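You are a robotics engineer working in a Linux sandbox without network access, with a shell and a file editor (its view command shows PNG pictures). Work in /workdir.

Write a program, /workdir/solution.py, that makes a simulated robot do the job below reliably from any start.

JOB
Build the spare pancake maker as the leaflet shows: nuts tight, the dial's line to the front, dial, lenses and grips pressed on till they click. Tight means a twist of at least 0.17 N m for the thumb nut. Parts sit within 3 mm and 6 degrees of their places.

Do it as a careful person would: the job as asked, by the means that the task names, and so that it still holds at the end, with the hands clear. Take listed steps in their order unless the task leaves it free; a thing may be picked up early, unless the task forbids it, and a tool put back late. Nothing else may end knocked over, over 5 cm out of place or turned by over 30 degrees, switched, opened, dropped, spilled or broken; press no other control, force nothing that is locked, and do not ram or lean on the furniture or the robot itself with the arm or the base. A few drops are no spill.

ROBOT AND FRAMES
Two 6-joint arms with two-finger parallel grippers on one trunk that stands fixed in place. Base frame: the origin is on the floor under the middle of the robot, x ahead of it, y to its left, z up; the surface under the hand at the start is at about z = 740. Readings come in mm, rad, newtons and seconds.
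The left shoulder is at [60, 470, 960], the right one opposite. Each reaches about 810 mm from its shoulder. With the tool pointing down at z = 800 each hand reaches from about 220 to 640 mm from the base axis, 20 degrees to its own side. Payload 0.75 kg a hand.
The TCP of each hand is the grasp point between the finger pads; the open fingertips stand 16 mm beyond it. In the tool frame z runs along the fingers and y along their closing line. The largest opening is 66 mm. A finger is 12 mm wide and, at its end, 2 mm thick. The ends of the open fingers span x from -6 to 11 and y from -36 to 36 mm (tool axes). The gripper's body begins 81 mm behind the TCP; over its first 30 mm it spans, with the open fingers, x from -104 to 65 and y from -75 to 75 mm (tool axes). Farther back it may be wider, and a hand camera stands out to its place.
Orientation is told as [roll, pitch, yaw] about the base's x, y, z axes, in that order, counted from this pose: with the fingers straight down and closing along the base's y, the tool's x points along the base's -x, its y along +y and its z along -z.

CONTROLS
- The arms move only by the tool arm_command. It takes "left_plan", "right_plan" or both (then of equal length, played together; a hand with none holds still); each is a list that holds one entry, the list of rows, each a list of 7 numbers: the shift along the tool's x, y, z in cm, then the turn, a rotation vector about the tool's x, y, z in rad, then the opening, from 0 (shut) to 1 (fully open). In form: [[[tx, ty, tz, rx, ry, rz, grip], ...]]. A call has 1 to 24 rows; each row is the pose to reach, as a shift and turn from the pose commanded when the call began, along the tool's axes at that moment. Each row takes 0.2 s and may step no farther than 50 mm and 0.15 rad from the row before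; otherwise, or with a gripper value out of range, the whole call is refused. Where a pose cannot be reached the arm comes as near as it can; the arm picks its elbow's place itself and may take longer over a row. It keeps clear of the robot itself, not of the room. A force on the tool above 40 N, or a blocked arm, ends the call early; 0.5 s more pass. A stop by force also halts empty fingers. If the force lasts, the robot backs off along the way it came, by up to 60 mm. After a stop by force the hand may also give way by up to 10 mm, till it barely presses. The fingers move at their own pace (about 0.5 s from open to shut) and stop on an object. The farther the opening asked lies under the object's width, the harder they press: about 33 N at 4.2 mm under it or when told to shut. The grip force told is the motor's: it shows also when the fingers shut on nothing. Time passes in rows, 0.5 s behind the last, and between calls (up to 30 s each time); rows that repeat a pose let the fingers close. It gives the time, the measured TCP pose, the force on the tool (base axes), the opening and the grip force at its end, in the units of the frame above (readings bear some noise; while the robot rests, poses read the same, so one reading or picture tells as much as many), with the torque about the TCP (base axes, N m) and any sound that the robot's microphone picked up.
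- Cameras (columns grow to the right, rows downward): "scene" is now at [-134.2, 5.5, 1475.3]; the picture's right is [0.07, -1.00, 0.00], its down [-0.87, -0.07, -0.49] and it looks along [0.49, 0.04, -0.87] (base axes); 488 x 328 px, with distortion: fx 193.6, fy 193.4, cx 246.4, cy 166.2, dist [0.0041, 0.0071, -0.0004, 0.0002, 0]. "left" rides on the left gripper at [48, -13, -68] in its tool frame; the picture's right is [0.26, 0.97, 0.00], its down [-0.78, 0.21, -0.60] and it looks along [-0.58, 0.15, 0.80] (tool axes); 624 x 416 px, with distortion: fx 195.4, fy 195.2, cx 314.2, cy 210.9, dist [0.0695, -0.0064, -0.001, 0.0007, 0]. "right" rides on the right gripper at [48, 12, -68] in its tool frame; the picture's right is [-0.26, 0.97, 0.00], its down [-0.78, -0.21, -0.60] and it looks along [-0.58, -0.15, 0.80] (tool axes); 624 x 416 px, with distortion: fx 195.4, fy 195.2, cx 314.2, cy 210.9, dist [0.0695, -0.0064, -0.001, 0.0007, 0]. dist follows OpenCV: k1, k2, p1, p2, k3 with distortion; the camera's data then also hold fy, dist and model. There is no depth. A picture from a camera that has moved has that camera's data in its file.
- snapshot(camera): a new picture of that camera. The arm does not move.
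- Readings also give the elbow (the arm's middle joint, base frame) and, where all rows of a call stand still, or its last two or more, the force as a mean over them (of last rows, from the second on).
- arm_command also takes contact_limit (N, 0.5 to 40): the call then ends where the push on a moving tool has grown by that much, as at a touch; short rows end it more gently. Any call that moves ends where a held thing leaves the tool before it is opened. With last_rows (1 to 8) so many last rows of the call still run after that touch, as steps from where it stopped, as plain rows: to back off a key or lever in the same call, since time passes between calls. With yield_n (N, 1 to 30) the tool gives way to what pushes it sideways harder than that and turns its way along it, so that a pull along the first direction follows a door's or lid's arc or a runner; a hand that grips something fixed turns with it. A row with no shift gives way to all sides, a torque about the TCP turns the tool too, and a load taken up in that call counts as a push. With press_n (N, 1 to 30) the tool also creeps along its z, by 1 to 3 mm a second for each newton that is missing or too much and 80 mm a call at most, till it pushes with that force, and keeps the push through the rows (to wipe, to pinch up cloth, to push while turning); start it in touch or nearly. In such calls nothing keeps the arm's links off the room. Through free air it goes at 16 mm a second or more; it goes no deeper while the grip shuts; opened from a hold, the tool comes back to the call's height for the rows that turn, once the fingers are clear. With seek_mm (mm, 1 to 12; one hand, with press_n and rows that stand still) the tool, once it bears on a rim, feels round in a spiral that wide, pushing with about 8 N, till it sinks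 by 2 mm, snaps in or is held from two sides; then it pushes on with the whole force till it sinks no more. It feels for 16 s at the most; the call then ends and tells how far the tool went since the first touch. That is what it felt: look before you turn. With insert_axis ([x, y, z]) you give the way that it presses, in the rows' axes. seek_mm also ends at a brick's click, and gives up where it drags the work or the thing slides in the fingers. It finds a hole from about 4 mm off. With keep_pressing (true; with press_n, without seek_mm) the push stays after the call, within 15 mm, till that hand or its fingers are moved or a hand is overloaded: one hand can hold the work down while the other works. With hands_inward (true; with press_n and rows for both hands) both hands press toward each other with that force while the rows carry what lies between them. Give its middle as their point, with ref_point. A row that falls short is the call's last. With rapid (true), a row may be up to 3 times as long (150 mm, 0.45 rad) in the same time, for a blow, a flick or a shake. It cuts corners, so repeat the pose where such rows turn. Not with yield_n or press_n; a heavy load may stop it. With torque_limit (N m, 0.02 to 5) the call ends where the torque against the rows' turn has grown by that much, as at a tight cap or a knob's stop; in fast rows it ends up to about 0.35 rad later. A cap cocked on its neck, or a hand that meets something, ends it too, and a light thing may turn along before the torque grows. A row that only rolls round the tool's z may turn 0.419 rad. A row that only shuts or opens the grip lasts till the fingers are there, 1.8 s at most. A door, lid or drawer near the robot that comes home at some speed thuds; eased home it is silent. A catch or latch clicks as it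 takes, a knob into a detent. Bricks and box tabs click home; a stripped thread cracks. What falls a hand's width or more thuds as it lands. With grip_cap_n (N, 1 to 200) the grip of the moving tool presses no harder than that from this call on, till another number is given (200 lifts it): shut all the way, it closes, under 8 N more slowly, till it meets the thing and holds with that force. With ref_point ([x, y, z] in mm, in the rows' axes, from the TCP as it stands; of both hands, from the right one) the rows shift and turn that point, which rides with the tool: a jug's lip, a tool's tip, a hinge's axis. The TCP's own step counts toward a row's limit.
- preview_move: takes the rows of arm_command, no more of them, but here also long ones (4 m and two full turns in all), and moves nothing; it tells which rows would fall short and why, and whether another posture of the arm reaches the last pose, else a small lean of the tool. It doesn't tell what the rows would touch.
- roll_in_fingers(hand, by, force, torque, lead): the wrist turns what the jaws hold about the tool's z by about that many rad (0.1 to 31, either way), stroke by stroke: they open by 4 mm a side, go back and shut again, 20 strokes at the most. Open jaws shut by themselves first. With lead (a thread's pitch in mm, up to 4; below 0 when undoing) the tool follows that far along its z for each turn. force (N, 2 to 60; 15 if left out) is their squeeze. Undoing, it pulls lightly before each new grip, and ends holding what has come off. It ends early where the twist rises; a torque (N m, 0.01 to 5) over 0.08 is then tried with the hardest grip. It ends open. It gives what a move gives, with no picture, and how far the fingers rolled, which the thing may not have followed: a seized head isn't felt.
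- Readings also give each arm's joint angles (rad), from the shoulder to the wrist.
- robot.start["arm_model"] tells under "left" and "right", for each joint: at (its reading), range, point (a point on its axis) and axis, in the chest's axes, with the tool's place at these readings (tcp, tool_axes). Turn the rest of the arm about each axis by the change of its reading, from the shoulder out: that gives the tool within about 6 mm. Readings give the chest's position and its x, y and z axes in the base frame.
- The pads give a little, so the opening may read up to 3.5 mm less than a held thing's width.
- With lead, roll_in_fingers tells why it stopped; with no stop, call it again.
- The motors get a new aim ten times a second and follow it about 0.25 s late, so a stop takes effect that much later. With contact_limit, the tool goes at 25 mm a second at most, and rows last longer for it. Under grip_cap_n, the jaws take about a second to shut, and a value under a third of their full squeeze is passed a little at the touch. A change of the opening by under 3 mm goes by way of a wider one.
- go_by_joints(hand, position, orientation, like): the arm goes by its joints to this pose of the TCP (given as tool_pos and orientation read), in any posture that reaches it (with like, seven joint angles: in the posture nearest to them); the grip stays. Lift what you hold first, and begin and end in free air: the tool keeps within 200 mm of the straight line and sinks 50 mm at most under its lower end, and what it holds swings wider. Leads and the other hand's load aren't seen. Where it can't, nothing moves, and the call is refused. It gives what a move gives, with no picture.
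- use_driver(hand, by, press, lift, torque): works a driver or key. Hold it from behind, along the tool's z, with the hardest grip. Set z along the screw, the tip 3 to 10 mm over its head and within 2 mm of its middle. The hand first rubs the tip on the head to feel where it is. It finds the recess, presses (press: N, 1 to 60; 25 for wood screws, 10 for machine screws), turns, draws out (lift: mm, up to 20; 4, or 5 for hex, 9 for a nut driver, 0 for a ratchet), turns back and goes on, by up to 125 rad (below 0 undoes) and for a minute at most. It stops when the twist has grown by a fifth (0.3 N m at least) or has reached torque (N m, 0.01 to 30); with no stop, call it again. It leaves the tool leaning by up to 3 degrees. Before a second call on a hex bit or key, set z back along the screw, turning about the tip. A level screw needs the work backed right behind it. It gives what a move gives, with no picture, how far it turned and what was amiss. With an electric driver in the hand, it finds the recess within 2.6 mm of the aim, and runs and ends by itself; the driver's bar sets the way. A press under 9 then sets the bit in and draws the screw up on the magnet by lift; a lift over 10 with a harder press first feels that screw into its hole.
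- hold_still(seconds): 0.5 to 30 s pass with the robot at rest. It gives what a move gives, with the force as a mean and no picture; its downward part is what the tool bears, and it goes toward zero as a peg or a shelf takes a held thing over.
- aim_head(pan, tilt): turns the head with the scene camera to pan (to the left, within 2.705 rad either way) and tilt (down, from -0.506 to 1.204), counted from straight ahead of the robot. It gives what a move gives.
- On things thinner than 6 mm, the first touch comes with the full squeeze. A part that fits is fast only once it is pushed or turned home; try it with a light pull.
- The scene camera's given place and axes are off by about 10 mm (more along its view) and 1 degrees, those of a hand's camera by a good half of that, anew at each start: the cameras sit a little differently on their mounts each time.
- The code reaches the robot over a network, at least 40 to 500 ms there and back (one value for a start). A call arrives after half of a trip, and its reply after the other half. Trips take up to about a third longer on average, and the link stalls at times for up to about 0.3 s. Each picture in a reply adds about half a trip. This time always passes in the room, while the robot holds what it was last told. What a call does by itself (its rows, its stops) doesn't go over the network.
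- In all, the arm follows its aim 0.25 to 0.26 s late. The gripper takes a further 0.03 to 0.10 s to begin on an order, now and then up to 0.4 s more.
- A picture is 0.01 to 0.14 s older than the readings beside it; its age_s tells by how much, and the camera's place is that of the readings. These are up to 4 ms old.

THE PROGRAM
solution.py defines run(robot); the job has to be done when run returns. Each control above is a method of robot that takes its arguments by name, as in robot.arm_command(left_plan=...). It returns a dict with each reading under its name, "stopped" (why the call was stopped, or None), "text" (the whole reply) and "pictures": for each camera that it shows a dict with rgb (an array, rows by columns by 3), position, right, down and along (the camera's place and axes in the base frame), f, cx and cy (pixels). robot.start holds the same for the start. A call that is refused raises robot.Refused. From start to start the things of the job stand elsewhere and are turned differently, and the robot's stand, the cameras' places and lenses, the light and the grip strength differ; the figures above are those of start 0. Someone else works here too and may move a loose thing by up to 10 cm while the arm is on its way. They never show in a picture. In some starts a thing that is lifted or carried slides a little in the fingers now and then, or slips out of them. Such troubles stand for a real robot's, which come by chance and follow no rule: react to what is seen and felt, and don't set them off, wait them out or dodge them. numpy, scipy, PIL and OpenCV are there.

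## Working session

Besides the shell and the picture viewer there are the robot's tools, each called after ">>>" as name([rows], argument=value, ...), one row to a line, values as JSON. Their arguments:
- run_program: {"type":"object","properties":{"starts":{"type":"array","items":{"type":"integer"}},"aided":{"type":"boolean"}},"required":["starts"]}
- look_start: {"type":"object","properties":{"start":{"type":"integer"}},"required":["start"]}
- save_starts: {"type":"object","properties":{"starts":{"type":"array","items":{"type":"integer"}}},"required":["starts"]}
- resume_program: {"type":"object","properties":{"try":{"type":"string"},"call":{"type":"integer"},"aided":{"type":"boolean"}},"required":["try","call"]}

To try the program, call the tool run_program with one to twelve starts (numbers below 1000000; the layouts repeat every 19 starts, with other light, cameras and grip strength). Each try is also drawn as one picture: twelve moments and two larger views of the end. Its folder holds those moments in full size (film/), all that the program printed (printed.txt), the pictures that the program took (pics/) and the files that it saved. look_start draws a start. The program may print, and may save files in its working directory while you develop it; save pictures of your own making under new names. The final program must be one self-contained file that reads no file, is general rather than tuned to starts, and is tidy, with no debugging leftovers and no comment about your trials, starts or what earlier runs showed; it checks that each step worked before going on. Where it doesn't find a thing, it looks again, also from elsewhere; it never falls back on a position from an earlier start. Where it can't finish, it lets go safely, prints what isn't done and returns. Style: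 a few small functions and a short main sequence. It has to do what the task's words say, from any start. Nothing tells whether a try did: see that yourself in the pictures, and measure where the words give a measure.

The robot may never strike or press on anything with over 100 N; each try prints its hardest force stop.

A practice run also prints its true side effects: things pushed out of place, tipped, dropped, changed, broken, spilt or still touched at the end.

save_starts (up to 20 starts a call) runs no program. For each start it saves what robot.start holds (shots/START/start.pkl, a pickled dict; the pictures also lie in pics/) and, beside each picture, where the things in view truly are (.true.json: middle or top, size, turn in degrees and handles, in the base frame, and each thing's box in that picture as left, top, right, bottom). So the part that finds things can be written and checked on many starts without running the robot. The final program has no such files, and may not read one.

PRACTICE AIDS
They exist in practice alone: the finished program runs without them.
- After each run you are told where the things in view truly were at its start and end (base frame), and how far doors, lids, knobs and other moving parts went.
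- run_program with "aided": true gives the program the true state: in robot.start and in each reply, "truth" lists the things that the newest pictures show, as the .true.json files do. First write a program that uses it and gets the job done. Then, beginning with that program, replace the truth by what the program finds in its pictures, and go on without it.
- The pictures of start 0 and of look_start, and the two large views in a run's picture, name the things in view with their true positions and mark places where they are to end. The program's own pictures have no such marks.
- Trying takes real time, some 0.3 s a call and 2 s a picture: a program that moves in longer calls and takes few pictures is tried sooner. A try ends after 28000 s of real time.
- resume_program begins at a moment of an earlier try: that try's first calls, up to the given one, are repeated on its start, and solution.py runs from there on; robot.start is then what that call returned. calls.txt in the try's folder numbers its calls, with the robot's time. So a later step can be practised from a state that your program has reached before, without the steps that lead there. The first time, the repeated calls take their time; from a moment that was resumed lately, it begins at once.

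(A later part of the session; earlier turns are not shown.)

```bash
cd /workdir && cat src/i_plan.py src/j_find.py
```

```text
# ---------------------------------------------------------------- the leaflet, and how each part is held

@dataclass(eq=False)
class Step:
    """A part goes to a seat in the housing's frame. It may catch at the gates, which are heights over the seat."""
    kind: str
    seat: np.ndarray
    gates: tuple
    base: str = "housing"
    finish: str = "rest"


LEAFLET = [
    Step("fuse", upright(FUSE, PANEL, 10), (4.8,)),
    Step("thermostat", upright(0, PANEL, 10), (4.8,)),
    Step("cover", upright(0, PANEL, 10), (14, 4.8)),
    Step("green lens", upright(LAMP, PANEL, 38), (8,), "cover", "click"),
    Step("red lens", upright(-LAMP, PANEL, 38), (8,), "cover", "click"),
    Step("dial", upright(0, PANEL, 39), (11,), "thermostat", "click"),
    Step("shield", upright(0, 0, 10), (20.5,)),
    *[Step("insulator", upright(*at, 12.7), (18,)) for at in PINS],
    Step("element", upright(0, 0, 30.6), (9,)),
    Step("plate", upright(0, 0, 42), (15,)),
    *[Step("nut", upright(*at, 47), (10,), finish="screw") for at in STUDS],
    *[Step("grip", upright(*at, 47), (26,), "plate", "click") for at in PEGS],
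]


@dataclass
class Hold:
    """The part's width between the fingers, the height of the pinch, the spots as (x, y, degrees of the closing line),
    how many turns of the part look alike, how far the hand may lean, and the part's weight in N."""
    width: float
    height: float
    spots: list
    symmetry: int
    lean: float = 0.5
    weight: float = 0.0


ALL_ROUND = [(0, 0, degrees) for degrees in range(0, 180, 15)]
HOLDS = {
    "housing": Hold(4.5, 32, [(*polar(93, degrees), degrees) for degrees in (*range(-60, 21, 20), *range(70, 201, 26))], 1),
    "fuse": Hold(14, 13.5, [(0, 0, 0)], 2),
    "thermostat": Hold(34, 15.5, [(0, 0, 0)], 1),
    "cover": Hold(54, 24, [(43 * s, 0, 90) for s in SIDES], 1),
    "green lens": Hold(16, 10.5, ALL_ROUND, 24),
    "red lens": Hold(16, 10.5, ALL_ROUND, 24),
    "dial": Hold(28, 11, ALL_ROUND, 1),
    "shield": Hold(26, 14, ALL_ROUND, 3),
    "insulator": Hold(34, 11.5, ALL_ROUND, 24),
    "element": Hold(7.8, 4, [(*polar(58, degrees), degrees) for degrees in (5, 30, 150, 175)], 1),
    "plate": Hold(12, 17, [(*at, degrees) for at in PEGS for _, _, degrees in ALL_ROUND], 2, lean=0.65, weight=4.1),
    "nut": Hold(24, 13, ALL_ROUND, 24, lean=0.1),
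    "grip": Hold(26, 18, ALL_ROUND, 24),
}


# ---------------------------------------------------------------- choosing grasps and places

HARD = 9.0


@functools.cache
def relief(kind):
    """Points on a part as it looks from above."""
    eye = 1e5 * UP
    spots = np.array([(x, y, 0) for x in np.arange(-130, 131, 2.0) for y in np.arange(-160, 131, 2.0)])
    depth = first_hit([(MODELS[kind], np.eye(4))], eye, spots - eye)[0]
    return eye + (spots - eye)[np.isfinite(depth)] * depth[np.isfinite(depth), None]


@functools.cache
def height_of(kind):
    return relief(kind)[:, 2].max()


@functools.cache
def radius_of(kind):
    return norm(relief(kind)[:, :2]).max()


def surfaces(parts):
    return np.vstack([carry(part.frame(), relief(part.kind)) for part in parts])


@functools.cache
def hand_points(opening):
    """Points on the outside of the fingers and under the gripper's body and camera."""
    finger = [(x + along * (16 - z) / 50, out * (2 + 0.36 * (16 - z)), z)
              for z in (16, 12, 8, 3, -3, -10, -20, -34, -50, -65)
              for x, along, out in ((-5, -18, 0.3), (1, -2, 1), (7, 10, 1), (7, 10, 0))]
    body = [(x, y, -81) for x in np.linspace(-104, 65, 9) for y in np.linspace(-75, 75, 8)]
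    camera = [(x, y, -62) for x in (45, 70) for y in (-30, 0, 30)]
    return np.vstack([on_finger(finger, side, opening) for side in SIDES] + [body, camera])


@functools.cache
def grasps(kind):
    """The tool poses, in the part's frame, at which it can be held."""
    hold = HOLDS[kind]
    return np.array([pose((x, y, hold.height), about_z(math.radians(degrees + flip)) @ about_y(lean) @ DOWN) @ pose(-PINCH)
                     for (x, y, degrees), flip, lean in itertools.product(hold.spots, (-90, 90), np.arange(-5, 6) * 0.12)
                     if abs(lean) < hold.lean])


def turns(count):
    return np.array([upright(0, 0, 0, 2 * math.pi * k / count) for k in range(count)])


def strain(bench, tools):
    """For both hands, the cost of working at tool poses: near the joints' limits, leaning, or seeing from aslant."""
    costs = []
    for hand in bench.hands:
        joints = hand.posture(tools)
        slack = np.maximum(np.minimum(joints - LOWEST, HIGHEST - joints) - 0.05, 1e-9)
        sight = (tools[..., 2, :3] * hand.mount.value[:3, 2]).sum(-1)
        costs.append((0.06 / slack).sum(-1) + 3 * np.arccos(np.clip(-tools[..., 2, 2], -1, 1)) + (1 + sight))
    return np.array(costs)


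def awkwardness(bench, tools, opening, things):
    """The strain, and the cost of coming close to the points of other things."""
    costs = strain(bench, tools)
    usable = costs.min(0) < HARD
    points = np.einsum("nij,pj->npi", tools[usable][:, :3, :3], hand_points(opening)) + tools[usable][:, None, :3, 3]
    gaps = np.minimum(cKDTree(things).query(points, distance_upper_bound=12)[0], points[..., 2] - TABLE + 6)
    costs[:, usable] += 6 / np.maximum(gaps.min(1, initial=12) - 1, 1e-9) - 0.5
    return costs


def pick_costs(bench, part):
    """Hands x grasps."""
    others = [other for other in bench.parts if other is not part]
    opening = min(HOLDS[part.kind].width + 14, FULL_OPENING)
    return awkwardness(bench, part.frame() @ grasps(part.kind), opening, surfaces(others))


def seat_costs(bench, step, site):
    """Hands x grasps x turns of the seat, with the housing at that site and built up to that step."""
    hold, earlier = HOLDS[step.kind], LEAFLET[:LEAFLET.index(step)]
    things = [carry(site @ done.seat, relief(done.kind)) for done in earlier] + [carry(site, relief("housing"))]
    things += [surfaces([part]) for part in bench.parts if part.kind in ("rest", "plate", "shield") and not part.carrier
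               and part.kind != step.kind]
    tools = site @ step.seat @ turns(hold.symmetry) @ grasps(step.kind)[:, None]
    distinct, index = np.unique(tools.reshape(-1, 4, 4).round(3) + 0.0, axis=0, return_inverse=True)
    return awkwardness(bench, distinct, hold.width + 6, np.vstack(things))[:, index.reshape(tools.shape[:2])]


@dataclass
class Plan:
    cost: float
    part: Part
    hand: Hand
    grasp: np.ndarray
    goal: np.ndarray


def best_plan(bench, part, goals, costs):
    """The cheapest entry of the costs, which are hands x grasps x goals."""
    hand, grasp, goal = np.unravel_index(costs.argmin(), costs.shape)
    return Plan(costs.min(), part, bench.hands[hand], grasps(part.kind)[grasp], goals[goal])


def direct_plan(bench, part, step, site):
    """The best way to take a part straight to its seat. The goal is given in the housing's frame."""
    costs = pick_costs(bench, part)[..., None] + seat_costs(bench, step, site)
    return best_plan(bench, part, step.seat @ turns(HOLDS[part.kind].symmetry), costs)


def pair_plans(bench, part, step, site):
    """The best way to take the hot plate to its seat by both pegs: a plan for each hand."""
    costs = pick_costs(bench, part)[..., None] + seat_costs(bench, step, site)
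    goals, ends, options = step.seat @ turns(2), np.sign(grasps(part.kind)[:, 0, 3]), []
    lugs = np.einsum("nji,nj->ni", grasps(part.kind)[:, :3, :3], ends[:, None] * (*STUDS[1], 0) - grasps(part.kind)[:, :3, 3])
    costs += 1.5 * ((lugs[:, 0] < 15) | (lugs[:, 0] > 58))[:, None]
    for goal in range(2):
        way = between(part.frame(), site @ goals[goal], 12)[1:-1, None] @ grasps(part.kind)
        costs[..., goal] += strain(bench, way).max(1) / 4
    for end, goal in itertools.product(SIDES, range(2)):
        allowed = [(np.arange(2) == hand)[:, None] & (ends == end * side) for hand, side in enumerate(SIDES)]
        options.append([best_plan(bench, part, goals[goal:], np.where(own, costs[..., goal], np.inf)[..., None])
                        for own in allowed])
    return min(options, key=lambda plans: sum(plan.cost for plan in plans))


def free_spots(bench, part, keep_clear=np.zeros((0, 2))):
    """Places where a part can be set down: on the table, and on the hot plate once that is in."""
    grid = np.array([(x, y, TABLE) for x in range(240, 620, 25) for y in range(-500, 501, 25)], float)
    others = [other for other in bench.parts if other is not part]
    room = cKDTree(np.vstack([surfaces(others)[:, :2], keep_clear])).query(grid[:, :2])[0]
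    margin = radius_of(part.kind)
    spots = list(grid[(room > margin + 35) & (bench.inside_table(grid) > margin + 15)])
    plate = bench.named("plate")
    if plate.seat is not None and all(norm(other.frame()[:2, 3] - plate.frame()[:2, 3]) > 80 or other.seat is not None
                                      for other in others if other.kind != "housing"):
        spots += [carry(plate.frame(), (x, y, 5)) for x in (-30, 0, 30) for y in (-30, 0, 30)]
    return spots


def relay_plan(bench, part, onward, keep_clear=np.zeros((0, 2))):
    """The best way to set a part down somewhere else, given the costs (hands x grasps) of going on from there."""
    goals = np.array([pose(spot) @ turned for spot in free_spots(bench, part, keep_clear) for turned in turns(8)])
    if not len(goals):
        raise Trouble(f"there is no room to set the {part.kind} down")
    there = strain(bench, goals @ grasps(part.kind)[:, None])
    later = np.minimum((there + onward[..., None]).min((0, 1)), 2 * HARD)
    way = norm(goals[:, :2, 3] - part.frame()[:2, 3]) / 300
    return best_plan(bench, part, goals, pick_costs(bench, part)[..., None] + there + later + way)


def spot_for_held(bench, hand):
    """The best place to set down what a hand holds."""
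    part = hand.held
    goals = np.array([pose(spot) @ turned for spot in free_spots(bench, part) for turned in turns(8)])
    costs = strain(bench, goals @ inverse(part.place.value))[bench.hands.index(hand)]
    return goals[np.argmin(costs + norm(goals[:, :2, 3] - part.frame()[:2, 3]) / 300)]


# ---------------------------------------------------------------- dragging the big parts to where the arms reach them

FOOTPRINTS = {
    "housing": np.array([(0, 0, 96), *[(x, y, 25) for x in (-35, 0, 35) for y in (-100, -137)], *[(*at, 15) for at in STUDS]]),
    "plate": np.array([(0, 0, 96), *[(*at, 20) for at in PEGS], *[(*at, 15) for at in STUDS]]),
}
FRICTION_SPREADS = {"housing": (-20j, 85), "plate": (0j, 80)}


def pivots(kind):
    return np.unique(np.array(HOLDS[kind].spots) * (1, 1, 0), axis=0)


def covered(kind, frames):
    """The discs (x, y, radius) that a part covers at many poses."""
    centres = np.einsum("...ij,pj->...pi", frames[..., :2, :2], FOOTPRINTS[kind][:, :2]) + frames[..., None, :2, 3]
    return np.concatenate([centres, 0 * centres[..., :1] + FOOTPRINTS[kind][:, 2:]], -1)


def trails(bench, part, pivot):
    """The ways (ways x stages of poses) in which a part trails over the table when dragged by the pivot along arcs."""
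    first, (centre, spread) = complex(*carry(part.frame(), pivot)[:2]), FRICTION_SPREADS[part.kind]
    ends, bulges = np.array(list(itertools.product([complex(x, y) - first for x in range(220, 620, 20)
                                                    for y in range(-380, 381, 20)], (-0.5j, 0, 0.5j)))).T
    shares, lever = np.linspace(0, 1, 9), centre - complex(*pivot[:2])
    paths = first + ends[:, None] * shares * (1 + bulges[:, None] * (1 - shares))
    yaws = np.full(paths.shape, yaw_of(part.frame()))
    for k, shift in enumerate(np.diff(paths).T):
        yaws[:, k + 1] = yaws[:, k] - (shift * np.conj(lever * np.exp(1j * yaws[:, k]))).imag / (abs(lever) ** 2 + spread ** 2)
    ways = np.tile(upright(0, 0), (*paths.shape, 1, 1))
    ways[..., :3, :3] = Rotation.from_rotvec(yaws.reshape(-1, 1) * UP).as_matrix().reshape(*paths.shape, 3, 3)
    ways[..., 0, 3], ways[..., 1, 3] = paths.real, paths.imag
    ways = ways @ pose(-pivot)
    discs = covered(part.kind, ways[:, ::4])
    margins = (bench.inside_table(discs) - discs[..., 2]).min(2)
    return ways[margins.min(1) >= np.minimum(margins[:, 0], -5)]


def in_the_way(outline, discs):
    """For each way: whether it comes nearer to a part's outline than is safe, and than it is now."""
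    gaps = (outline.query(discs[..., :2])[0] - discs[..., 2]).min(-1)
    return gaps.min(-1) < np.minimum(20, gaps[..., 0] - 3)


def stretch_costs(frames, points, easy=45):
    """Hands x frames x points: how hard it is to reach points of many frames."""
    places = np.einsum("nij,pj->npi", frames[:, :2, :3], points) + frames[:, None, :2, 3]
    distance = norm(places - np.array(list(SHOULDERS.values()))[:, None, None, :2])
    return (np.maximum(distance - 530, 0) / easy) ** 2


def pair_costs(frames):
    """How hard it is to hold the hot plate by both pegs, at many poses."""
    left, right = stretch_costs(frames, pivots("plate"), 60)
    return (left + right[:, ::-1]).min(1)


def pickup_costs(bench, sites):
    """How hard it is at best to lift the hot plate from beside the housing, with the housing at each of the sites."""
    plate = bench.named("plate")
    ends = np.vstack([trails(bench, plate, pivot)[:, -1] for pivot in pivots("plate")] + [[plate.frame()]])
    costs = pair_costs(ends) + 9 * np.maximum(-ends[:, 1, 3] * np.sign(plate.frame()[1, 3]), 0)
    ends, costs = ends[costs < 12][::3], costs[costs < 12][::3]
    room = np.ones((len(sites), len(ends)), bool)
    for own, other in itertools.product(covered("housing", sites).swapaxes(0, 1), covered("plate", ends).swapaxes(0, 1)[:3]):
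        room &= cdist(own[:, :2], other[:, :2]) > own[0, 2] + other[0, 2] + 25
    return np.where(room, costs, 20).min(1)


def site_costs(bench, steps, sites):
    """How hard the remaining steps would be with the housing at each of the sites."""
    total = pair_costs(sites) + pickup_costs(bench, sites)
    for step in [step for step in steps if step.kind != "plate"]:
        spots, screw = carry(step.seat, pivots(step.kind)), step.finish == "screw"
        costs = stretch_costs(sites, spots, 20 if screw else 45).min(-1)
        fetching = stretch_costs(np.array([part.frame() for part in bench.loose(step.kind)]), np.zeros((1, 3))).min((1, 2))
        handing_over = fetching > max(fetching.min(), 0.5 if screw else 6)
        total += (costs + (2 if step.kind in ("nut", "grip") else 6) * handing_over[:, None]).min(0)
    return total


def drag_plan(bench, part, end_costs):
    """The best way to drag a part, given the costs of ending at many poses, and the parts that are in that way."""
    options = [(pivot, way) for pivot in pivots(part.kind) for way in trails(bench, part, pivot)]
    ways, taking, plans = np.array([way for _, way in options]), pick_costs(bench, part), []
    costs = end_costs(ways[:, -1]) + norm(np.diff(ways[..., :2, :], axis=1) * (400, 0, 0, 1)).sum((1, 2)) / 200
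    order = np.argsort(costs)[:3000]
    others = [other for other in bench.parts if other is not part and other.seat is None]
    blocked = np.array([in_the_way(cKDTree(surfaces([other])[:, :2]), covered(part.kind, ways[order])) for other in others])
    costs = costs[order] + [1.5 if radius_of(other.kind) < 65 else 30 for other in others] @ blocked
    for k in np.argsort(costs)[:600]:
        pivot, way = options[order[k]]
        there = norm(grasps(part.kind)[:, :2, 3] - pivot[:2]) < 15
        holding = np.full(taking.shape, np.inf)
        holding[:, there] = taking[:, there] + strain(bench, way[1:, None] @ grasps(part.kind)[there]).max(1)
        plans.append((best_plan(bench, part, [way], holding[..., None] / 2 + costs[k]),
                      list(itertools.compress(others, blocked[:, k]))))
    return min(plans, key=lambda option: option[0].cost)


# ---------------------------------------------------------------- finding the parts by their colours

CELL = 2.5
FLOOR = np.stack(np.meshgrid(np.arange(150, 800, CELL), np.arange(-700, 700, CELL), TABLE, indexing="ij"), -1)[:, :, 0]
LARGEST_FIRST = ["housing", "plate", "shield", "element", "cover", "thermostat", "insulator", "grip", "dial", "fuse",
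                 "nut", "red lens", "green lens"]


def tones(rgb):
    """Brightness, red against blue, and green against both."""
    red, green, blue = np.moveaxis(np.log(np.asarray(rgb, np.float32) + 8), -1, 0)
    return np.stack([(red + green + blue) / 3, red - blue, green - (red + blue) / 2], -1)


def contrast(seen):
    return np.nan_to_num((seen - tones(BLUE)) / (0.4, 0.15, 0.15)).astype(np.float32)


def likeness(seen, colours):
    wanted = tones(np.nan_to_num(colours, nan=180))
    vivid = norm(wanted[..., 1:] - tones(BLUE)[1:])[..., None]
    return np.exp(-0.5 * (((seen - wanted) / ((0.45, 0.07, 0.06) + vivid * (0, 0.22, 0.2))) ** 2).sum(-1))


class Sight:
    """A hand's last picture in tones, corrected so that the table has its own, to be read at points in the room."""

    def __init__(self, hand):
        self.hand, self.view, self.image = hand, hand.view, tones(hand.view.rgb)
        if hand.cast is None:
            seen = self.at(FLOOR[50:-50:3, 100:-100:3]).reshape(-1, 3)
            seen = seen[seen[:, 1] <= np.nanmedian(seen[:, 1])]
            hand.cast = np.median(seen, 0) - tones(BLUE)
        self.image -= hand.cast

    def at(self, points):
        """The tones where the points show; not a number where they do not."""
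        points = carry(inverse(self.hand.camera()), points)
        return np.where(self.view.shows(points)[..., None], self.view.colours(self.view.project(points), self.image), np.nan)

    def candidates(self, kind):
        """Places on the table that show about the right patch of colour, the best first."""
        colour, height, kernel = patch_of(kind)
        places = FLOOR + UP * height_of("rest") * (kind == "element")
        score = cv2.filter2D(np.nan_to_num(likeness(self.at(places + UP * height), colour)), -1, kernel)
        peaks = (score >= cv2.dilate(score, np.ones((len(kernel) // 2,) * 2))) & (score > 0.2)
        return places[peaks][np.argsort(-score[peaks])]

    def best_pose(self, kind, frame, slack, count):
        """Draws a part turned in so many ways, and shifts each drawing over the picture by up to slack cells.
        Returns the share of the picture's contrast that the best one explains, and its pose."""
        eye, cell = self.hand.camera()[:3, 3], (radius_of(kind) + height_of(kind) / 2 + 6) / 28
        span = np.arange(-28 - slack, 29 + slack) * cell
        points = np.stack(np.meshgrid(span, span, height_of(kind) / 2, indexing="ij"), -1)[:, :, 0] + frame[:3, 3]
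        seen, rays = contrast(self.at(points)), points[slack:slack + 57, slack:slack + 57].reshape(-1, 3) - eye
        blur, results = norm(frame[:3, 3] - eye) / self.view.focal[0] / cell, []
        for turned in frame @ turns(count)[:max(count // HOLDS[kind].symmetry, 1)]:
            bodies = [(MODELS[name], place) for name, place in with_stand(kind, turned)]
            colour = np.nan_to_num(first_hit(bodies, eye, rays)[1], nan=180).reshape(57, 57, 3)
            drawn = contrast(tones(cv2.GaussianBlur(colour, (0, 0), blur)))
            gains = 2 * cv2.matchTemplate(seen, drawn, cv2.TM_CCORR) - (drawn ** 2).sum()
            x, y = np.unravel_index(gains.argmax(), gains.shape)
            near = cv2.dilate(norm(drawn), np.ones((9, 9))) > 0.5
            share = gains.max() / ((seen[x:x + 57, y:y + 57][near] ** 2).sum() + 1)
            results.append((gains.max(), share, shifted(turned, (cell * (x - slack), cell * (y - slack), 0))))
        return max(results, key=lambda result: result[0])[1:]

    def shows(self, kind, frame):
        """The share of a part that would show, if it is near enough to be made out."""
        points = carry(inverse(self.hand.camera()) @ frame, relief(kind)[::3])
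        return self.view.shows(points).mean() * (norm(points.mean(0)) < 400 + 2.5 * radius_of(kind))

    def bare_table(self):
        """Points on the table where nothing stands."""
        blue = (likeness(self.at(FLOOR), BLUE) > 0.5) & (norm(FLOOR - self.hand.camera()[:3, 3]) < 500)
        return FLOOR[cv2.morphologyEx(blue.astype(np.uint8), cv2.MORPH_OPEN, np.ones((9, 9))) > 0]


def with_stand(kind, frame):
    """A part at a pose, and the rest that the element lies on."""
    return [(kind, frame)] + [("rest", shifted(frame, -UP * height_of("rest")))] * (kind == "element")


@functools.cache
def patch_of(kind):
    """A part's main colour, how high that lies, and a filter that answers to it however the part is turned."""
    points = relief(kind)
    colours = np.nan_to_num(first_hit([(MODELS[kind], np.eye(4))], 1e5 * UP, points - 1e5 * UP)[1], nan=180)
    colour = np.median(colours, 0)
    points = points[(colours == colour).all(1)]
    rings = np.arange(0, 1.1 * np.percentile(norm(points[:, :2]), 80) + 14, CELL)
    share = np.minimum(np.histogram(norm(points[:, :2]), rings)[0] * 4 / (math.pi * np.diff(rings ** 2)), 1)
    radius = np.hypot(*np.meshgrid(*[np.r_[-rings[:0:-1], rings]] * 2))
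    kernel = np.interp(radius, rings[1:] - CELL / 2, share)
    centred = (kernel - kernel[radius <= rings[-1]].mean()) * (radius <= rings[-1])
    return colour, np.median(points[:, 2]), centred / (centred * kernel).sum()


def missing(bench):
    wanted = Counter(["housing"] + [step.kind for step in LEAFLET])
    return wanted - Counter(part.kind for part in bench.parts)


def orient(bench, sight, part):
    """Checks how a part is turned, which its edges alone do not settle."""
    angle = yaw_of(sight.best_pose(part.kind, part.frame(), 0, 48)[1]) - yaw_of(part.frame())
    if abs(wrap(angle, 2 * math.pi / HOLDS[part.kind].symmetry)) > 0.14:
        before = bench.match(sight.hand, part)[1].quality
        bench.spin(part, angle)
        if bench.match(sight.hand, part)[1].quality < before:
            bench.spin(part, -angle)
        bench.see(sight.hand, part)


def adopt(bench, sight, kind, frame):
    """Takes on a part whose colours show at that pose, if its edges show too."""
    hand = sight.hand
    part, *rest = [bench.add(name, place, (100, 100, 0.3, 0.002, 0.002, 0.1)) for name, place in with_stand(kind, frame)]
    for stand in rest:
        bench.hand_over(stand, part, stand.frame(), np.zeros(6))
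    prediction = bench.predict(hand, part)
    line_of_sight = unit(inverse(prediction[0])[:3, 3])
    across = (np.eye(3) - np.outer(line_of_sight, line_of_sight)) / (2 + radius_of(kind) / 15) ** 2
    bench.belief.learn(prediction, Fit(prediction[0], np.pad(across, (0, 3)), 0, 0))
    if bench.see(hand, part, 5):
        orient(bench, sight, part)
    else:
        bench.forget(part)


def discover(bench, sight, kind):
    """Looks for parts of a kind where the known parts do not explain the picture."""
    eye, found = sight.hand.camera()[:3, 3], []

    def explained(place):
        rays = place + [(*polar(radius_of(kind) / 2, angle), patch_of(kind)[1]) for angle in range(0, 360, 45)] - eye
        return (first_hit([(MODELS[part.kind], part.frame()) for part in bench.parts], eye, rays)[2] > 0).mean() > 0.3
    for place in sight.candidates(kind):
        if len(found) < 5 and sight.shows(kind, pose(place)) > 0.6 and not explained(place):
            found.append(sight.best_pose(kind, pose(place), 8, 24))
    for score, frame in sorted(found, key=lambda pair: -pair[0]):
        if score > 0.3 and missing(bench)[kind] and sight.shows(kind, frame) > 0.85 and not explained(frame[:3, 3]):
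            adopt(bench, sight, kind, frame)


def scan(bench, hand):
    """Matches the known parts to the hand's last picture, and looks in it for those that are missing."""
    sight = Sight(hand)
    for kind in LARGEST_FIRST:
        for part in bench.loose(kind):
            if sight.shows(kind, part.frame()) > 0.5:
                bench.see(hand, part, 4, 40)
    for kind in LARGEST_FIRST:
        if missing(bench)[kind]:
            discover(bench, sight, kind)
    return sight
```

```bash
cd /workdir && cat src/k_moves.py src/m_main.py x/lib.py x/e6.py x/e8.py
```

```text
# ---------------------------------------------------------------- taking, carrying and setting down

def lowest_point(holder, frame):
    """How low the fingers and what they hold would reach at a pose."""
    points = [carry(inverse(holder.frame()) @ hand.frame(), hand_points(FULL_OPENING)) for hand in holder.hands]
    if holder.held:
        points.append(carry(holder.held.place.value, relief(holder.held.kind)[::7] * (1, 1, 0)))
    return carry(frame, np.vstack(points))[:, 2].min()


def make_room(bench, holder, tool):
    for other in bench.hands:
        same_side = other.frame()[1, 3] * tool[1, 3] > 0
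        if other not in holder.hands and other.grip and abs(other.frame()[1, 3]) < 380 + 0.5 * abs(tool[1, 3]) * same_side:
            park(other)


def travel(bench, holder, tool):
    """Goes up, across over all the parts, and down to the pose."""
    make_room(bench, holder, tool)
    cruise = max([part.frame()[2, 3] + height_of(part.kind) for part in bench.parts if part is not holder.held] + [TABLE]) + 18
    way = [shifted(frame, UP * max(cruise - lowest_point(holder, frame), 0)) for frame in holder.way_to(tool)]
    if not all(hand.aim_known for hand in holder.hands):
        holder.rise(way[0][2, 3] - holder.frame()[2, 3])
    pace = 0.4 if len(holder.hands) == 2 else 0.7 if holder.held else 1.0
    holder.move((holder.straight(holder.frame(), way[0]), pace / 2), ([holder.posture(frame) for frame in way[1:]], pace),
                (holder.straight(way[-1], tool), pace / 2))


def parking(hand):
    return hand_pose(hand.side, SHOULDERS[hand.side] + (300, 0, -20), 0)


def park(hand):
    """Takes the hand out of the other one's way."""
    hand.rise(max(TABLE + 130 - hand.frame()[2, 3], 0), 0.6)
    hand.move(([hand.posture(parking(hand))], 1.0))


def grasp(bench, plan):
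    """Closes the hand on a part, looking twice on the way down."""
    hand, part, hold = plan.hand, plan.part, HOLDS[plan.part.kind]
    planned, clear = part.frame(), min(height_of(part.kind) - hold.height, 16) + 6

    def over(height):
        return shifted(part.frame() @ plan.grasp, UP * height)
    hand.grip = min((hold.width + 16) / FULL_OPENING, 1.0)
    travel(bench, hand, over(clear + 40))
    hand.look()
    bench.track(hand, part)
    if not part.carrier and part.kind != "housing":
        orient(bench, Sight(hand), part)
    if norm(step_between(planned, part.frame()) * (1, 1, 1, 0, 0, 40)) > 15:
        raise Trouble(f"the {part.kind} has been moved")
    hand.settle(over(clear + 6), within=2.0)
    hand.look()
    bench.track(hand, part)
    hand.settle(over(clear + 4), within=2.5)
    hand.move((hand.straight(hand.frame(), over(0)), 0.25))
    hand.settle(over(0), within=1.0)
    hand.set_opening(0)
    if not hold.width - 4 < hand.opening < hold.width + 2:
        let_go(hand, hold.width)
        raise Trouble(f"the fingers missed the {part.kind}")
    bench.belief.blur(part.place, (0.5, 0.5, 0, 0, 0, 0.01))
    if part.kind not in FOOTPRINTS:
        part.place.value = inverse(part.carrier.frame() if part.carrier else np.eye(4)) @ shifted(
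            part.frame(), -carry(inverse(hand.frame()) @ over(0), PINCH)[1] * hand.frame()[:3, 1])


def pick(bench, *plans):
    """Lifts a part with one hand or with both, and sees how it sits in the fingers."""
    part = plans[0].part
    for plan in plans:
        grasp(bench, plan)
    for stand in bench.loose("rest"):
        bench.hand_over(stand, None, stand.frame(), (1, 1, 1, 0, 0, 0))
    holder = plans[0].hand if len(plans) == 1 else Pair([plan.hand for plan in plans])
    bench.hand_over(part, holder, part.frame(), (0.6, 0.6, 0.5, 0.008, 0.008, 0.025 if len(plans) == 1 else 0.005))
    holder.held = part
    for hand in holder.hands:
        hand.weight, hand.weight_at = HOLDS[part.kind].weight / len(plans), PINCH
    holder.rise(30, 0.25)
    holder.look()
    bench.loosen(part, 0.5)
    bench.track(holder, part)
    return holder


def let_go(holder, width):
    holder.held = None
    for hand in holder.hands:
        hand.weight = 0.0
    holder.relax()
    holder.set_opening(width + 8)
    holder.rise(40)


def holding(hand, frame):
    """The tool pose that brings the held part to a pose, and the point of the tool that the part stands on."""
    return frame @ inverse(hand.held.place.value), hand.held.place.value[:3, 3]


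def put_down(bench, hand, goal):
    """Stands the held part on a flat place."""
    part = hand.held
    travel(bench, hand, holding(hand, shifted(goal, UP * 25))[0])
    hand.look()
    bench.loosen(part, 1)
    bench.track(hand, part)
    hand.settle(*holding(hand, shifted(goal, UP * 4)), within=3)
    hand.tap(*holding(hand, goal), 3)
    frame = part.frame()
    bench.hand_over(part, None, upright(*frame[:2, 3], goal[2, 3], yaw_of(frame)), (1, 1, 0.2, 0.002, 0.002, 0.04))
    let_go(hand, HOLDS[part.kind].width)
    hand.look()
    bench.track(hand, part)


def relay(bench, plan):
    if plan.cost > 4 * HARD:
        raise Trouble(f"the {plan.part.kind} is out of reach")
    pick(bench, plan)
    put_down(bench, plan.hand, plan.goal)


def drag(bench, plan):
    """Slides a big part over the table along the plan's way."""
    hand, part = plan.hand, plan.part
    grasp(bench, plan)
    for frame in [*plan.goal[1:], plan.goal[-1]]:
        hand.bias_doubt += 0.01 ** 2
        hand.move((hand.straight(hand.frame(), frame @ plan.grasp), 0.15))
    frame = hand.frame() @ inverse(plan.grasp)
    bench.hand_over(part, None, upright(*frame[:2, 3], TABLE, yaw_of(frame)), (1.5, 1.5, 0.2, 0.001, 0.001, 0))
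    bench.belief.blur(part.place, (0, 0, 0, 0, 0, 0.1), axes=adjoint(pose(carry(plan.grasp, PINCH))))
    hand.bias[:] = 0
    let_go(hand, HOLDS[part.kind].width)
    hand.look()
    bench.track(hand, part)


# ---------------------------------------------------------------- fitting a part

NUDGES = [(0, 0), (0, 0), (1.1, 0), (-1.1, 0), (0, 1.1), (0, -1.1), (2, 0), (-2, 0), (1.2, 1.4), (-1.2, -1.4),
          (1.2, -1.4), (-1.2, 1.4)]


def seat_frame(bench, step, seat):
    """Where a seat is now; it goes with the part that it is on."""
    base = bench.named(step.base)
    return base.frame() @ (seat if base.seat is None else inverse(base.seat) @ seat)


def check_view(bench, holder, step, slide):
    """Looks at the housing and the held part."""
    holder.look()
    bench.loosen(bench.named("housing"), 0.3)
    bench.track(holder, bench.named("housing"))
    if step.base != "housing":
        bench.see(holder.hands[0], bench.named(step.base), 2, 25)
    if holder.held:
        bench.loosen(holder.held, slide)
        bench.track(holder, holder.held)


def lower(bench, hand, step, seat):
    """Lowers the held part through its gates. Where it catches, it is lifted and tried a little to one side."""
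    def at(height, nudge=(0, 0)):
        ahead = unit(hand.hands[0].camera()[:3, 2] * (1, 1, 0))
        return holding(hand, shifted(seat_frame(bench, step, seat), UP * height + nudge[0] * ahead
                                     + nudge[1] * np.cross(UP, ahead)))

    def height():
        return -hand.miss(*at(0))[2]
    travel(bench, hand, at(step.gates[0] + 25)[0])
    check_view(bench, hand, step, 1)
    for gate in step.gates:
        for nudge in NUDGES:
            hand.settle(*at(gate + 3), within=1.0)
            check_view(bench, hand, step, 0.3)
            hand.settle(*at(gate + 2.5, nudge), within=0.8, tries=2)
            hand.tap(*at(gate, nudge), 4.5)
            if height() < gate - 2.4:
                break
        else:
            raise Trouble(f"the {step.kind} does not go in")
    while height() > 3:
        before = height()
        hand.move(([hand.toward(*at(max(before - 7, -1)))], 0.15), learn=False)
        if height() > before - 1.5:
            break
    return height


def press_home(hand, step):
    """Presses the held part onto its seat; one that clicks, ever harder till it does."""
    if len(hand.hands) == 2:
        return hand.tap(hand.frame(), PINCH, 3)
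    hand.weight, point = 0.0, hand.held.place.value[:3, 3]
    for force in (4, 8, 12, 17, 23) if step.finish == "click" else (3,):
        hand.press(force, point)
        if "snap" in hand.heard:
            return
    if step.finish == "click":
        raise Trouble(f"the {step.kind} did not click")


def screw_down(bench, hand):
    """Turns the held nut on till it is tight."""
    hand.press(3, PINCH)
    for _ in range(4):
        reply = bench.robot.roll_in_fingers(hand=hand.side, by=15, force=15, torque=0.25, lead=2)
        hand.note(reply)
        hand.aim, hand.aim_known, hand.grip = hand.joints, False, hand.opening / FULL_OPENING
        if "tight" in reply["text"]:
            return


def fit_part(bench, plans, step):
    """Takes a part to its seat and checks that it is there."""
    hand, plan, part, housing = pick(bench, *plans), plans[0], plans[0].part, bench.named("housing")
    hand.heard = ""
    lower(bench, hand, step, plan.goal)
    if step.finish == "screw":
        screw_down(bench, hand)
    else:
        press_home(hand, step)
    bench.hand_over(part, housing, seat_frame(bench, step, step.seat), (0.8, 0.8, 1.5, 0.02, 0.02, 0.02))
    let_go(hand, HOLDS[part.kind].width)
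    check_view(bench, hand, step, 0)
    bench.track(hand, part)
    part.seat = step.seat


# ---------------------------------------------------------------- the job

LOOKOUTS = [(375, 90, 1140, -0.26, 0.2), (490, 330, 1050, -0.26, 0.17), (330, 150, 1010, -0.26, 0.1),
            (330, 380, 1000, -0.1, 0.1), (450, 270, 960, -1.9, 0), (430, 250, 960, 1.3, 0)]
MORE_LOOKOUTS = [(450, 100, 980, -0.26, 0.2), (560, 400, 980, 0.3, 0.2), (400, 80, 940, -1.5, 0), (420, 480, 960, 1.3, 0),
                 (540, 250, 950, -1.3, 0), (280, 60, 930, -0.3, 0), (400, 300, 930, -2.7, 0)]


def look_round(bench, hand, lookouts):
    """Scans the table from each lookout, which is (x, y, z, yaw, lean) for the left hand, and yields what it saw."""
    side = np.sign(SHOULDERS[hand.side][1])
    for x, y, z, yaw, lean in lookouts:
        hand.grip = 1.0
        travel(bench, hand, hand_pose(hand.side, (x, side * y, z), side * yaw) @ pose(rotation=about_y(-lean)))
        hand.look()
        bench.see_fingers(hand)
        yield scan(bench, hand)


def survey(bench):
    """Finds the parts and the table's outline, and learns how wrong the arms' readings are."""
    for hand in bench.hands:
        hand.jump(hand.posture(parking(hand)))
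    bare = np.vstack([sight.bare_table() for hand in bench.hands for sight in look_round(bench, hand, LOOKOUTS)])
    bench.table_edges = ConvexHull(np.vstack([bare[bare[:, 0] < 600], surfaces(bench.parts)])[:, :2]).equations
    for part in bench.parts:
        bench.loosen(part, 1.5 * (part.carrier is None))


def search(bench, near):
    """Looks for the missing parts, first with the hand that is nearer to a place."""
    hands = sorted(bench.hands, key=lambda hand: norm(SHOULDERS[hand.side] - near))
    for lookouts, hand in itertools.product((LOOKOUTS, MORE_LOOKOUTS), hands):
        if not missing(bench) or any(not missing(bench) for _ in look_round(bench, hand, lookouts)):
            return
    raise Trouble("not found: " + ", ".join(missing(bench)))


def clear_and_drag(bench, steps, plan, blockers):
    """Clears the way and drags a big part along it."""
    site = plan.goal[-1] if plan.part.kind == "housing" else bench.named("housing").frame()
    way = np.vstack([disc[:2] + [polar(disc[2] * share, degrees) for degrees in range(0, 360, 15) for share in (0.4, 1)]
                     for disc in covered(plan.part.kind, plan.goal).reshape(-1, 3)])
    for part in blockers:
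        step = [step for step in LEAFLET if step.kind == part.kind][::-1][bench.loose(part.kind)[::-1].index(part)]
        relay(bench, relay_plan(bench, part, seat_costs(bench, step, site).min(2), way))
    drag(bench, plan)


def better_site(bench, steps):
    """A plan for moving the housing if that is needed now. The hot plate will cover the wall that it is moved by."""
    housing = bench.named("housing")

    def needs(site):
        if steps[0].kind == "plate":
            return site_costs(bench, steps, site[None])[0] / 2
        return seat_costs(bench, steps[0], site).min()
    if bench.loose("plate") and needs(housing.frame()) > 2.6:
        plan, blockers = drag_plan(bench, housing, lambda sites: site_costs(bench, steps, sites))
        if needs(housing.frame()) > needs(plan.goal[-1]) + 1.2:
            return plan, blockers


def advance(bench, steps):
    """Does what the first of the steps needs next. Returns whether that step is done."""
    step, site, move = steps[0], bench.named("housing").frame(), better_site(bench, steps)
    parts = bench.loose(step.kind)
    if move:
        clear_and_drag(bench, steps, *move)
        return False
    if step.kind == "plate":
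        plans = pair_plans(bench, parts[0], step, site)
    else:
        plans = [min((direct_plan(bench, part, step, site) for part in parts), key=lambda plan: plan.cost)]
    if max(plan.cost for plan in plans) < HARD:
        fit_part(bench, plans, step)
        return True
    if step.kind == "plate":
        clear_and_drag(bench, steps, *drag_plan(bench, parts[0], lambda ends: 2 * pair_costs(ends)))
    else:
        onward = seat_costs(bench, step, site).min(2)
        relay(bench, min((relay_plan(bench, part, onward) for part in parts), key=lambda plan: plan.cost))
    return False


def recover(bench, trouble):
    """Frees the hands and finds what was lost."""
    lost = [trouble.part] if isinstance(trouble, Lost) else []
    for part in [part for part in bench.parts if isinstance(part.carrier, Holder)]:
        hand = part.carrier
        if min(one.opening for one in hand.hands) < HOLDS[part.kind].width - 5:
            bench.hand_over(part, None, part.frame(), (5, 5, 1, 0.01, 0.01, 0.1))
            let_go(hand, HOLDS[part.kind].width)
            lost.append(part)
        else:
            hand.rise(40)
            put_down(bench, hand, spot_for_held(bench, hand))
            lost = []
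    for part in set(lost):
        near = part.frame()[:3, 3]
        if part.kind == "housing":
            bench.loosen(part, 15)
        else:
            bench.forget(part)
        search(bench, near)


def to_do(bench):
    return [step for step in LEAFLET if not any(part.seat is step.seat for part in bench.parts)]


def run(robot):
    bench, setbacks = Bench(robot), 0
    survey(bench)
    steps = to_do(bench)
    while steps and setbacks < 12:
        try:
            search(bench, UP)
            if advance(bench, steps):
                steps, setbacks = steps[1:], 0
            setbacks += 1
        except Trouble as trouble:
            print(trouble)
            setbacks += 3
            recover(bench, trouble)
    for hand in bench.hands:
        park(hand)
    print("Not done: " + ", ".join(step.kind for step in steps) if steps else "The pancake maker is built.")

import re, pickle, time, os, traceback, zlib
np.set_printoptions(suppress=True,linewidth=200,precision=1)
START=int(os.getcwd().split('start')[-1].split('_')[0]) if 'start' in os.getcwd() else 0
NAMES={'pancake maker housing':('housing',(0,32)),'thermostat':('thermostat',(0,-3.5)),'heat fuse':('fuse',(0,0)),'control cover':('cover',(0,0)),'heat shield':('shield',(0,0)),'insulator':('insulator',(0,0)),'heating element':('element',(0,12.5)),'hot plate':('plate',(0,0)),'heat dial':('dial',(0,0)),'red lens':('red lens',(0,0)),'green lens':('green lens',(0,0)),'thumb nut':('nut',(0,0)),'handle grip':('grip',(0,0))}
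def true_parts(truths):
    out=[]
    for t in truths or []:
        if t['name'] in NAMES:
            k,off=NAMES[t['name']]; F=upright(*t['centre'][:2],t['foot_top_z'][0],np.radians(t['yaw']))@upright(*off,0)
            if not any(k==a and norm(F[:3,3]-b[:3,3])<3 for a,b in out): out.append((k,F))
    return out
class Spy:
    def __init__(s,robot): s.r=robot; s.start=robot.start; s.Refused=robot.Refused; s.n=0; s.pics=0; s.truth=robot.start.get('truth'); s.t=0; s.log=[]; s.f=open('trace.txt','w'); s.g=open('log.pkl','wb'); s.t0=time.time()
    def say(s,*a): print(re.sub(' +',' ',' '.join(map(str,[f'[{s.n} p{s.pics} {s.t:.0f}s]',*a])).replace('np.float64','').replace('array','')),file=s.f,flush=True)
    def keep(s,**k): pickle.dump(k,s.g); s.g.flush()
    def __getattr__(s,name):
        def call(**k):
            r=getattr(s.r,name)(**k); s.n+=1; s.t=r.get('t',s.t)
            if name=='snapshot': s.pics+=1; s.truth=r.get('truth'); s.pic=r['pictures'][k['camera']]
            odd=[l for l in r['text'].split('\n') if not l.startswith(('left_','right_','t:','chest','head','left joints','right joints'))]
            if odd and name!='snapshot': s.say('  <',name,odd,r['stopped'])
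            return r
        return call
def rel_truth(spy,kind,near=None):
    T=true_parts(spy.truth); H=[F for k,F in T if k=='housing']
    tl=[t['tilt'] for t in spy.truth or [] if NAMES.get(t['name'],('',))[0]==kind]
    R=[((inverse(H[0])@F)[:3,3],round(math.degrees(yaw_of(inverse(H[0])@F))),t) for (k,F),t in zip([x for x in T if x[0]==kind],tl)] if H else []
    return min(R,key=lambda r:norm(r[0]-near)) if R and near is not None else R
def instrument(spy):
    global fit
    fit0=fit; last=[None]
    def fit2(view,solids,expected,spread,*a,**k):
        f=fit0(view,solids,expected,spread,*a,**k); last[0]=(expected,spread,f); return f
    fit=fit2
    see=Bench.see
    def see2(b,hand,part,*a,**k):
        others=[(o.kind,inverse(hand.camera())@o.frame()) for o in b.parts if o is not part and norm(o.frame()[:2,3]-part.frame()[:2,3])<200]
        ok=see(b,hand,part,*a,**k); e,s,f=last[0]; d=step_between(e,f.frame)
        if b.table_edges is not None: spy.say('  see',part.kind,'ok' if ok else 'NO',f'q={f.quality:.2f} n={f.edges} chi={d@np.linalg.solve(s,d):.0f}',d[:3],np.degrees(d[3:]))
        spy.keep(tag='see',pic=hand.view.number,h=hand.side,kind=part.kind,frame=f.frame,pred=e,spread=s,q=f.quality,ok=ok,mount=hand.mount.value,opening=hand.opening,others=others,held=isinstance(part.carrier,Holder),cam=hand.camera(),on=type(part.carrier).__name__)
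        return ok
    Bench.see=see2
    look=Hand.take_picture
    def look2(h):
        look(h); h.view.number=spy.pics; spy.keep(tag='pic',pic=spy.pics,h=h.side,data=dict(spy.pic,rgb=cv2.imencode('.png',spy.pic['rgb'])[1]),truth=spy.truth,joints=h.joints,opening=h.opening)
    Hand.take_picture=look2
    move=Holder.move
    def move2(a,*legs,**k):
        old=[(h.joints.copy(),h.bias.copy()) for h in a.hands]; move(a,*legs,**k)
        for h,(q,bias),goal in zip(a.hands,old,np.reshape(legs[-1][0],(-1,len(a.hands),6))[-1]):
            spy.keep(tag='move',h=h.side,q=q,goal=goal,after=h.joints.copy(),bias=bias,n=spy.n,learn=k.get('learn',True),held=a.held and a.held.kind,aim=h.aim,pair=len(a.hands)>1)
    Holder.move=move2
    settle=Holder.settle
    def settle2(h,tool,point=PINCH,*r,**k):
        m=h.miss(tool,point); n0=spy.n; settle(h,tool,point,*r,**k); n=h.miss(tool,point); spy.say('    settle',spy.n-n0,m[:3],'->',n[:3],np.degrees(n[3:]),'bias',*[x.bias*1000 for x in h.hands])
    Holder.settle=settle2
    tap=Holder.tap
    def tap2(h,tool,point,depth):
        tap(h,tool,point,depth); spy.say('    TAP',h.miss(tool,point)[:3])
    Holder.tap=tap2
    press=Arm.press
    def press2(h,force,point):
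        a=carry(h.frame(),point); press(h,force,point); spy.say('    press',force,carry(h.frame(),point)-a,'h',where(h),h.opening)
    Arm.press=press2
    def where(h):
        H=spy.bench.named('housing'); F=inverse(H.frame())@h.held.frame(); return F[:3,3],round(math.degrees(yaw_of(F)),1),round(math.degrees(tilt_of(F)),1)
    G=globals()
    def wrapf(name,after=None):
        f=G[name]
        def g(*a,**k):
            big=name in('fit_part','relay','drag')
            spy.say('==' if big else ' -',name,*[(x.part.kind,x.hand.side,round(float(x.cost),1),x.part.frame()[:3,3],'->',x.goal.reshape(-1,4,4)[-1][:3,3],'lean',round(math.degrees(tilt_of(x.grasp)))) for y in a for x in (y if isinstance(y,list) else [y]) if isinstance(x,Plan) and big]); r=f(*a,**k)
            if after: after(*a)
            return r
        G[name]=g
    def fitted(b,plans,step):
        plan=plans[0]; p=plan.part.place.value; t=rel_truth(spy,plan.part.kind,step.seat[:3,3]); d=step_between(step.seat,p)
        spy.say('FINAL',step.kind,d[:3],np.degrees(d[3:]),'truth',t,f'wall {time.time()-spy.t0:.0f} cpu {time.process_time():.0f}')
    def viewed(b,h,step,*a):
        if h.held: w=where(h); spy.say('   at',*w,'truth',rel_truth(spy,step.kind,w[0]))
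    def picked(b,*P):
        for p in P: spy.say('   in hand',step_between(inverse(p.grasp),inverse(p.hand.frame())@p.part.frame())*(1,1,1,57,57,57),p.hand.opening)
    wrapf('fit_part',fitted); wrapf('relay'); wrapf('drag',lambda b,p:spy.say('dragged',p.part.frame()[:3,3],math.degrees(yaw_of(p.part.frame())),p.goal[-1][:3,3],math.degrees(yaw_of(p.goal[0])),math.degrees(yaw_of(p.goal[-1]))))
    wrapf('grasp',lambda b,p:spy.say('   opening',p.hand.opening)); wrapf('pick',picked); wrapf('put_down'); wrapf('lower'); wrapf('let_go'); wrapf('check_view',viewed); wrapf('park')
    init=Bench.__init__
    def init2(b,robot): init(b,robot); spy.bench=b
    Bench.__init__=init2
    adv=advance
    def adv2(b,steps):
        save_state(spy,b); spy.say('#### CALL',spy.n,'step',LEAFLET.index(steps[0]),steps[0].kind); return adv(b,steps)
    G['advance']=adv2
    rec=recover
    def rec2(b,t):
        spy.say('!!!! TROUBLE',t,[f.name for f in traceback.extract_tb(t.__traceback__) if not f.name.endswith('2') and f.name!='g']); return rec(b,t)
    G['recover']=rec2
    ado=adopt
    def ado2(b,s,k,F):
        n=len(b.parts); ado(b,s,k,F)
        if len(b.parts)>n: spy.say('found',k,b.parts[n].frame()[:3,3],round(math.degrees(yaw_of(b.parts[n].frame()))))
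    G['adopt']=ado2
def save_state(spy,b):
    if any(isinstance(p.carrier,Holder) for p in b.parts): return
    E=b.belief.estimates; ix=lambda e:[i for i,x in enumerate(E) if x is e][0]
    car=lambda c:None if c is None else ('h',b.hands.index(c)) if isinstance(c,Hand) else ('p',b.parts.index(c))
    H=[{k:(('E',ix(v)) if isinstance(v,Estimate) else v) for k,v in vars(h).items() if k not in('robot','belief','view','held','hands')} for h in b.hands]
    P=[(p.kind,ix(p.place),car(p.carrier),{k:v for k,v in vars(p).items() if k not in('kind','place','carrier')}) for p in b.parts]
    pickle.dump(dict(cov=b.belief.covariance,E=[(e.value,e.slots) for e in E],H=H,P=P,edges=b.table_edges,n=spy.n,pics=spy.pics),open(f'ck{spy.n}.pkl','wb'))
def load_state(b,path):
    S=pickle.load(open(path,'rb')); b.belief.covariance=S['cov']; E=b.belief.estimates=[Estimate(*e) for e in S['E']]; b.table_edges=S['edges']
    for h,d in zip(b.hands,S['H']):
        for k,v in d.items(): setattr(h,k,E[v[1]] if isinstance(v,tuple) and v[0]=='E' else v)
    b.parts=[Part(k,E[i]) for k,i,c,d in S['P']]
    for p,(k,i,c,d) in zip(b.parts,S['P']):
        p.carrier=None if c is None else b.hands[c[1]] if c[0]=='h' else b.parts[c[1]]; vars(p).update(d)
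    return S
main=run
FIRST=0
def to_do(bench):
    for p in bench.parts:
        if p.seat is not None: p.seat=min([s.seat for s in LEAFLET if s.kind==p.kind],key=lambda s:norm(s[:3,3]-p.seat[:3,3]))
    return [step for step in LEAFLET[FIRST:] if not any(part.seat is step.seat for part in bench.parts)]
def run(robot):
    spy=Spy(robot); instrument(spy); G=globals(); spy.keep(tag='start',start=read_first(RESUME[0]) if RESUME else robot.start)
    if RESUME:
        if 'pictures' not in robot.start or 'left' not in robot.start['pictures'] or 'right' not in robot.start['pictures']:
            spy.start=read_first(RESUME[0])
        def sv(b): S=load_state(b,f'/workdir/runs/{RESUME[0]}/ck{RESUME[1]}.pkl'); spy.n,spy.pics=S['n'],S['pics']
        G['survey']=sv
    try: tweak(spy,G); main(spy)
    except Exception as e: spy.say(traceback.format_exc()); print('CRASH',repr(e)[:200])
    spy.say('END',f'wall {time.time()-spy.t0:.0f} cpu {time.process_time():.0f}')
def read_first(run): return pickle.load(open(f'/workdir/runs/{run}/log.pkl','rb'))['start']
RESUME=None
def tweak(spy,G): pass
def tweak(spy,G):
    rec=G['recover']; n=[0]
    def rec3(b,t):
        n[0]+=1
        if n[0]>2: raise SystemError('too many troubles')
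        rec(b,t)
    G['recover']=rec3
def tweak(spy,G):
    rec=G['recover']; n=[0]
    def rec3(b,t):
        n[0]+=1
        if n[0]>1 or any(isinstance(p.carrier,Pair) for p in b.parts): raise SystemError('too many troubles')
        rec(b,t)
    G['recover']=rec3
    G['FIRST']=6
    def screw(bench,hand):
        hand.press(3,PINCH)
        for k in range(6):
            hand.look(); spy.say('nut truth',rel_truth(spy,'nut',np.array([0,0,50])),[(t['centre'],t['foot_top_z'],t['yaw']) for t in spy.truth if t['name']=='thumb nut'],hand.frame()[:3,3],hand.joints*57.3)
            reply=bench.robot.roll_in_fingers(hand=hand.side,by=6.3,force=15,torque=0.25,lead=1.5)
            spy.say(reply['text'],{k:v for k,v in reply.items() if not k.startswith(('left','right','text','chest','head'))})
            hand.note(reply); hand.aim,hand.aim_known,hand.grip=hand.joints,False,hand.opening/FULL_OPENING
            if reply['stopped'] or 'tight' in reply['text']: break
    G['screw_down']=screw
```

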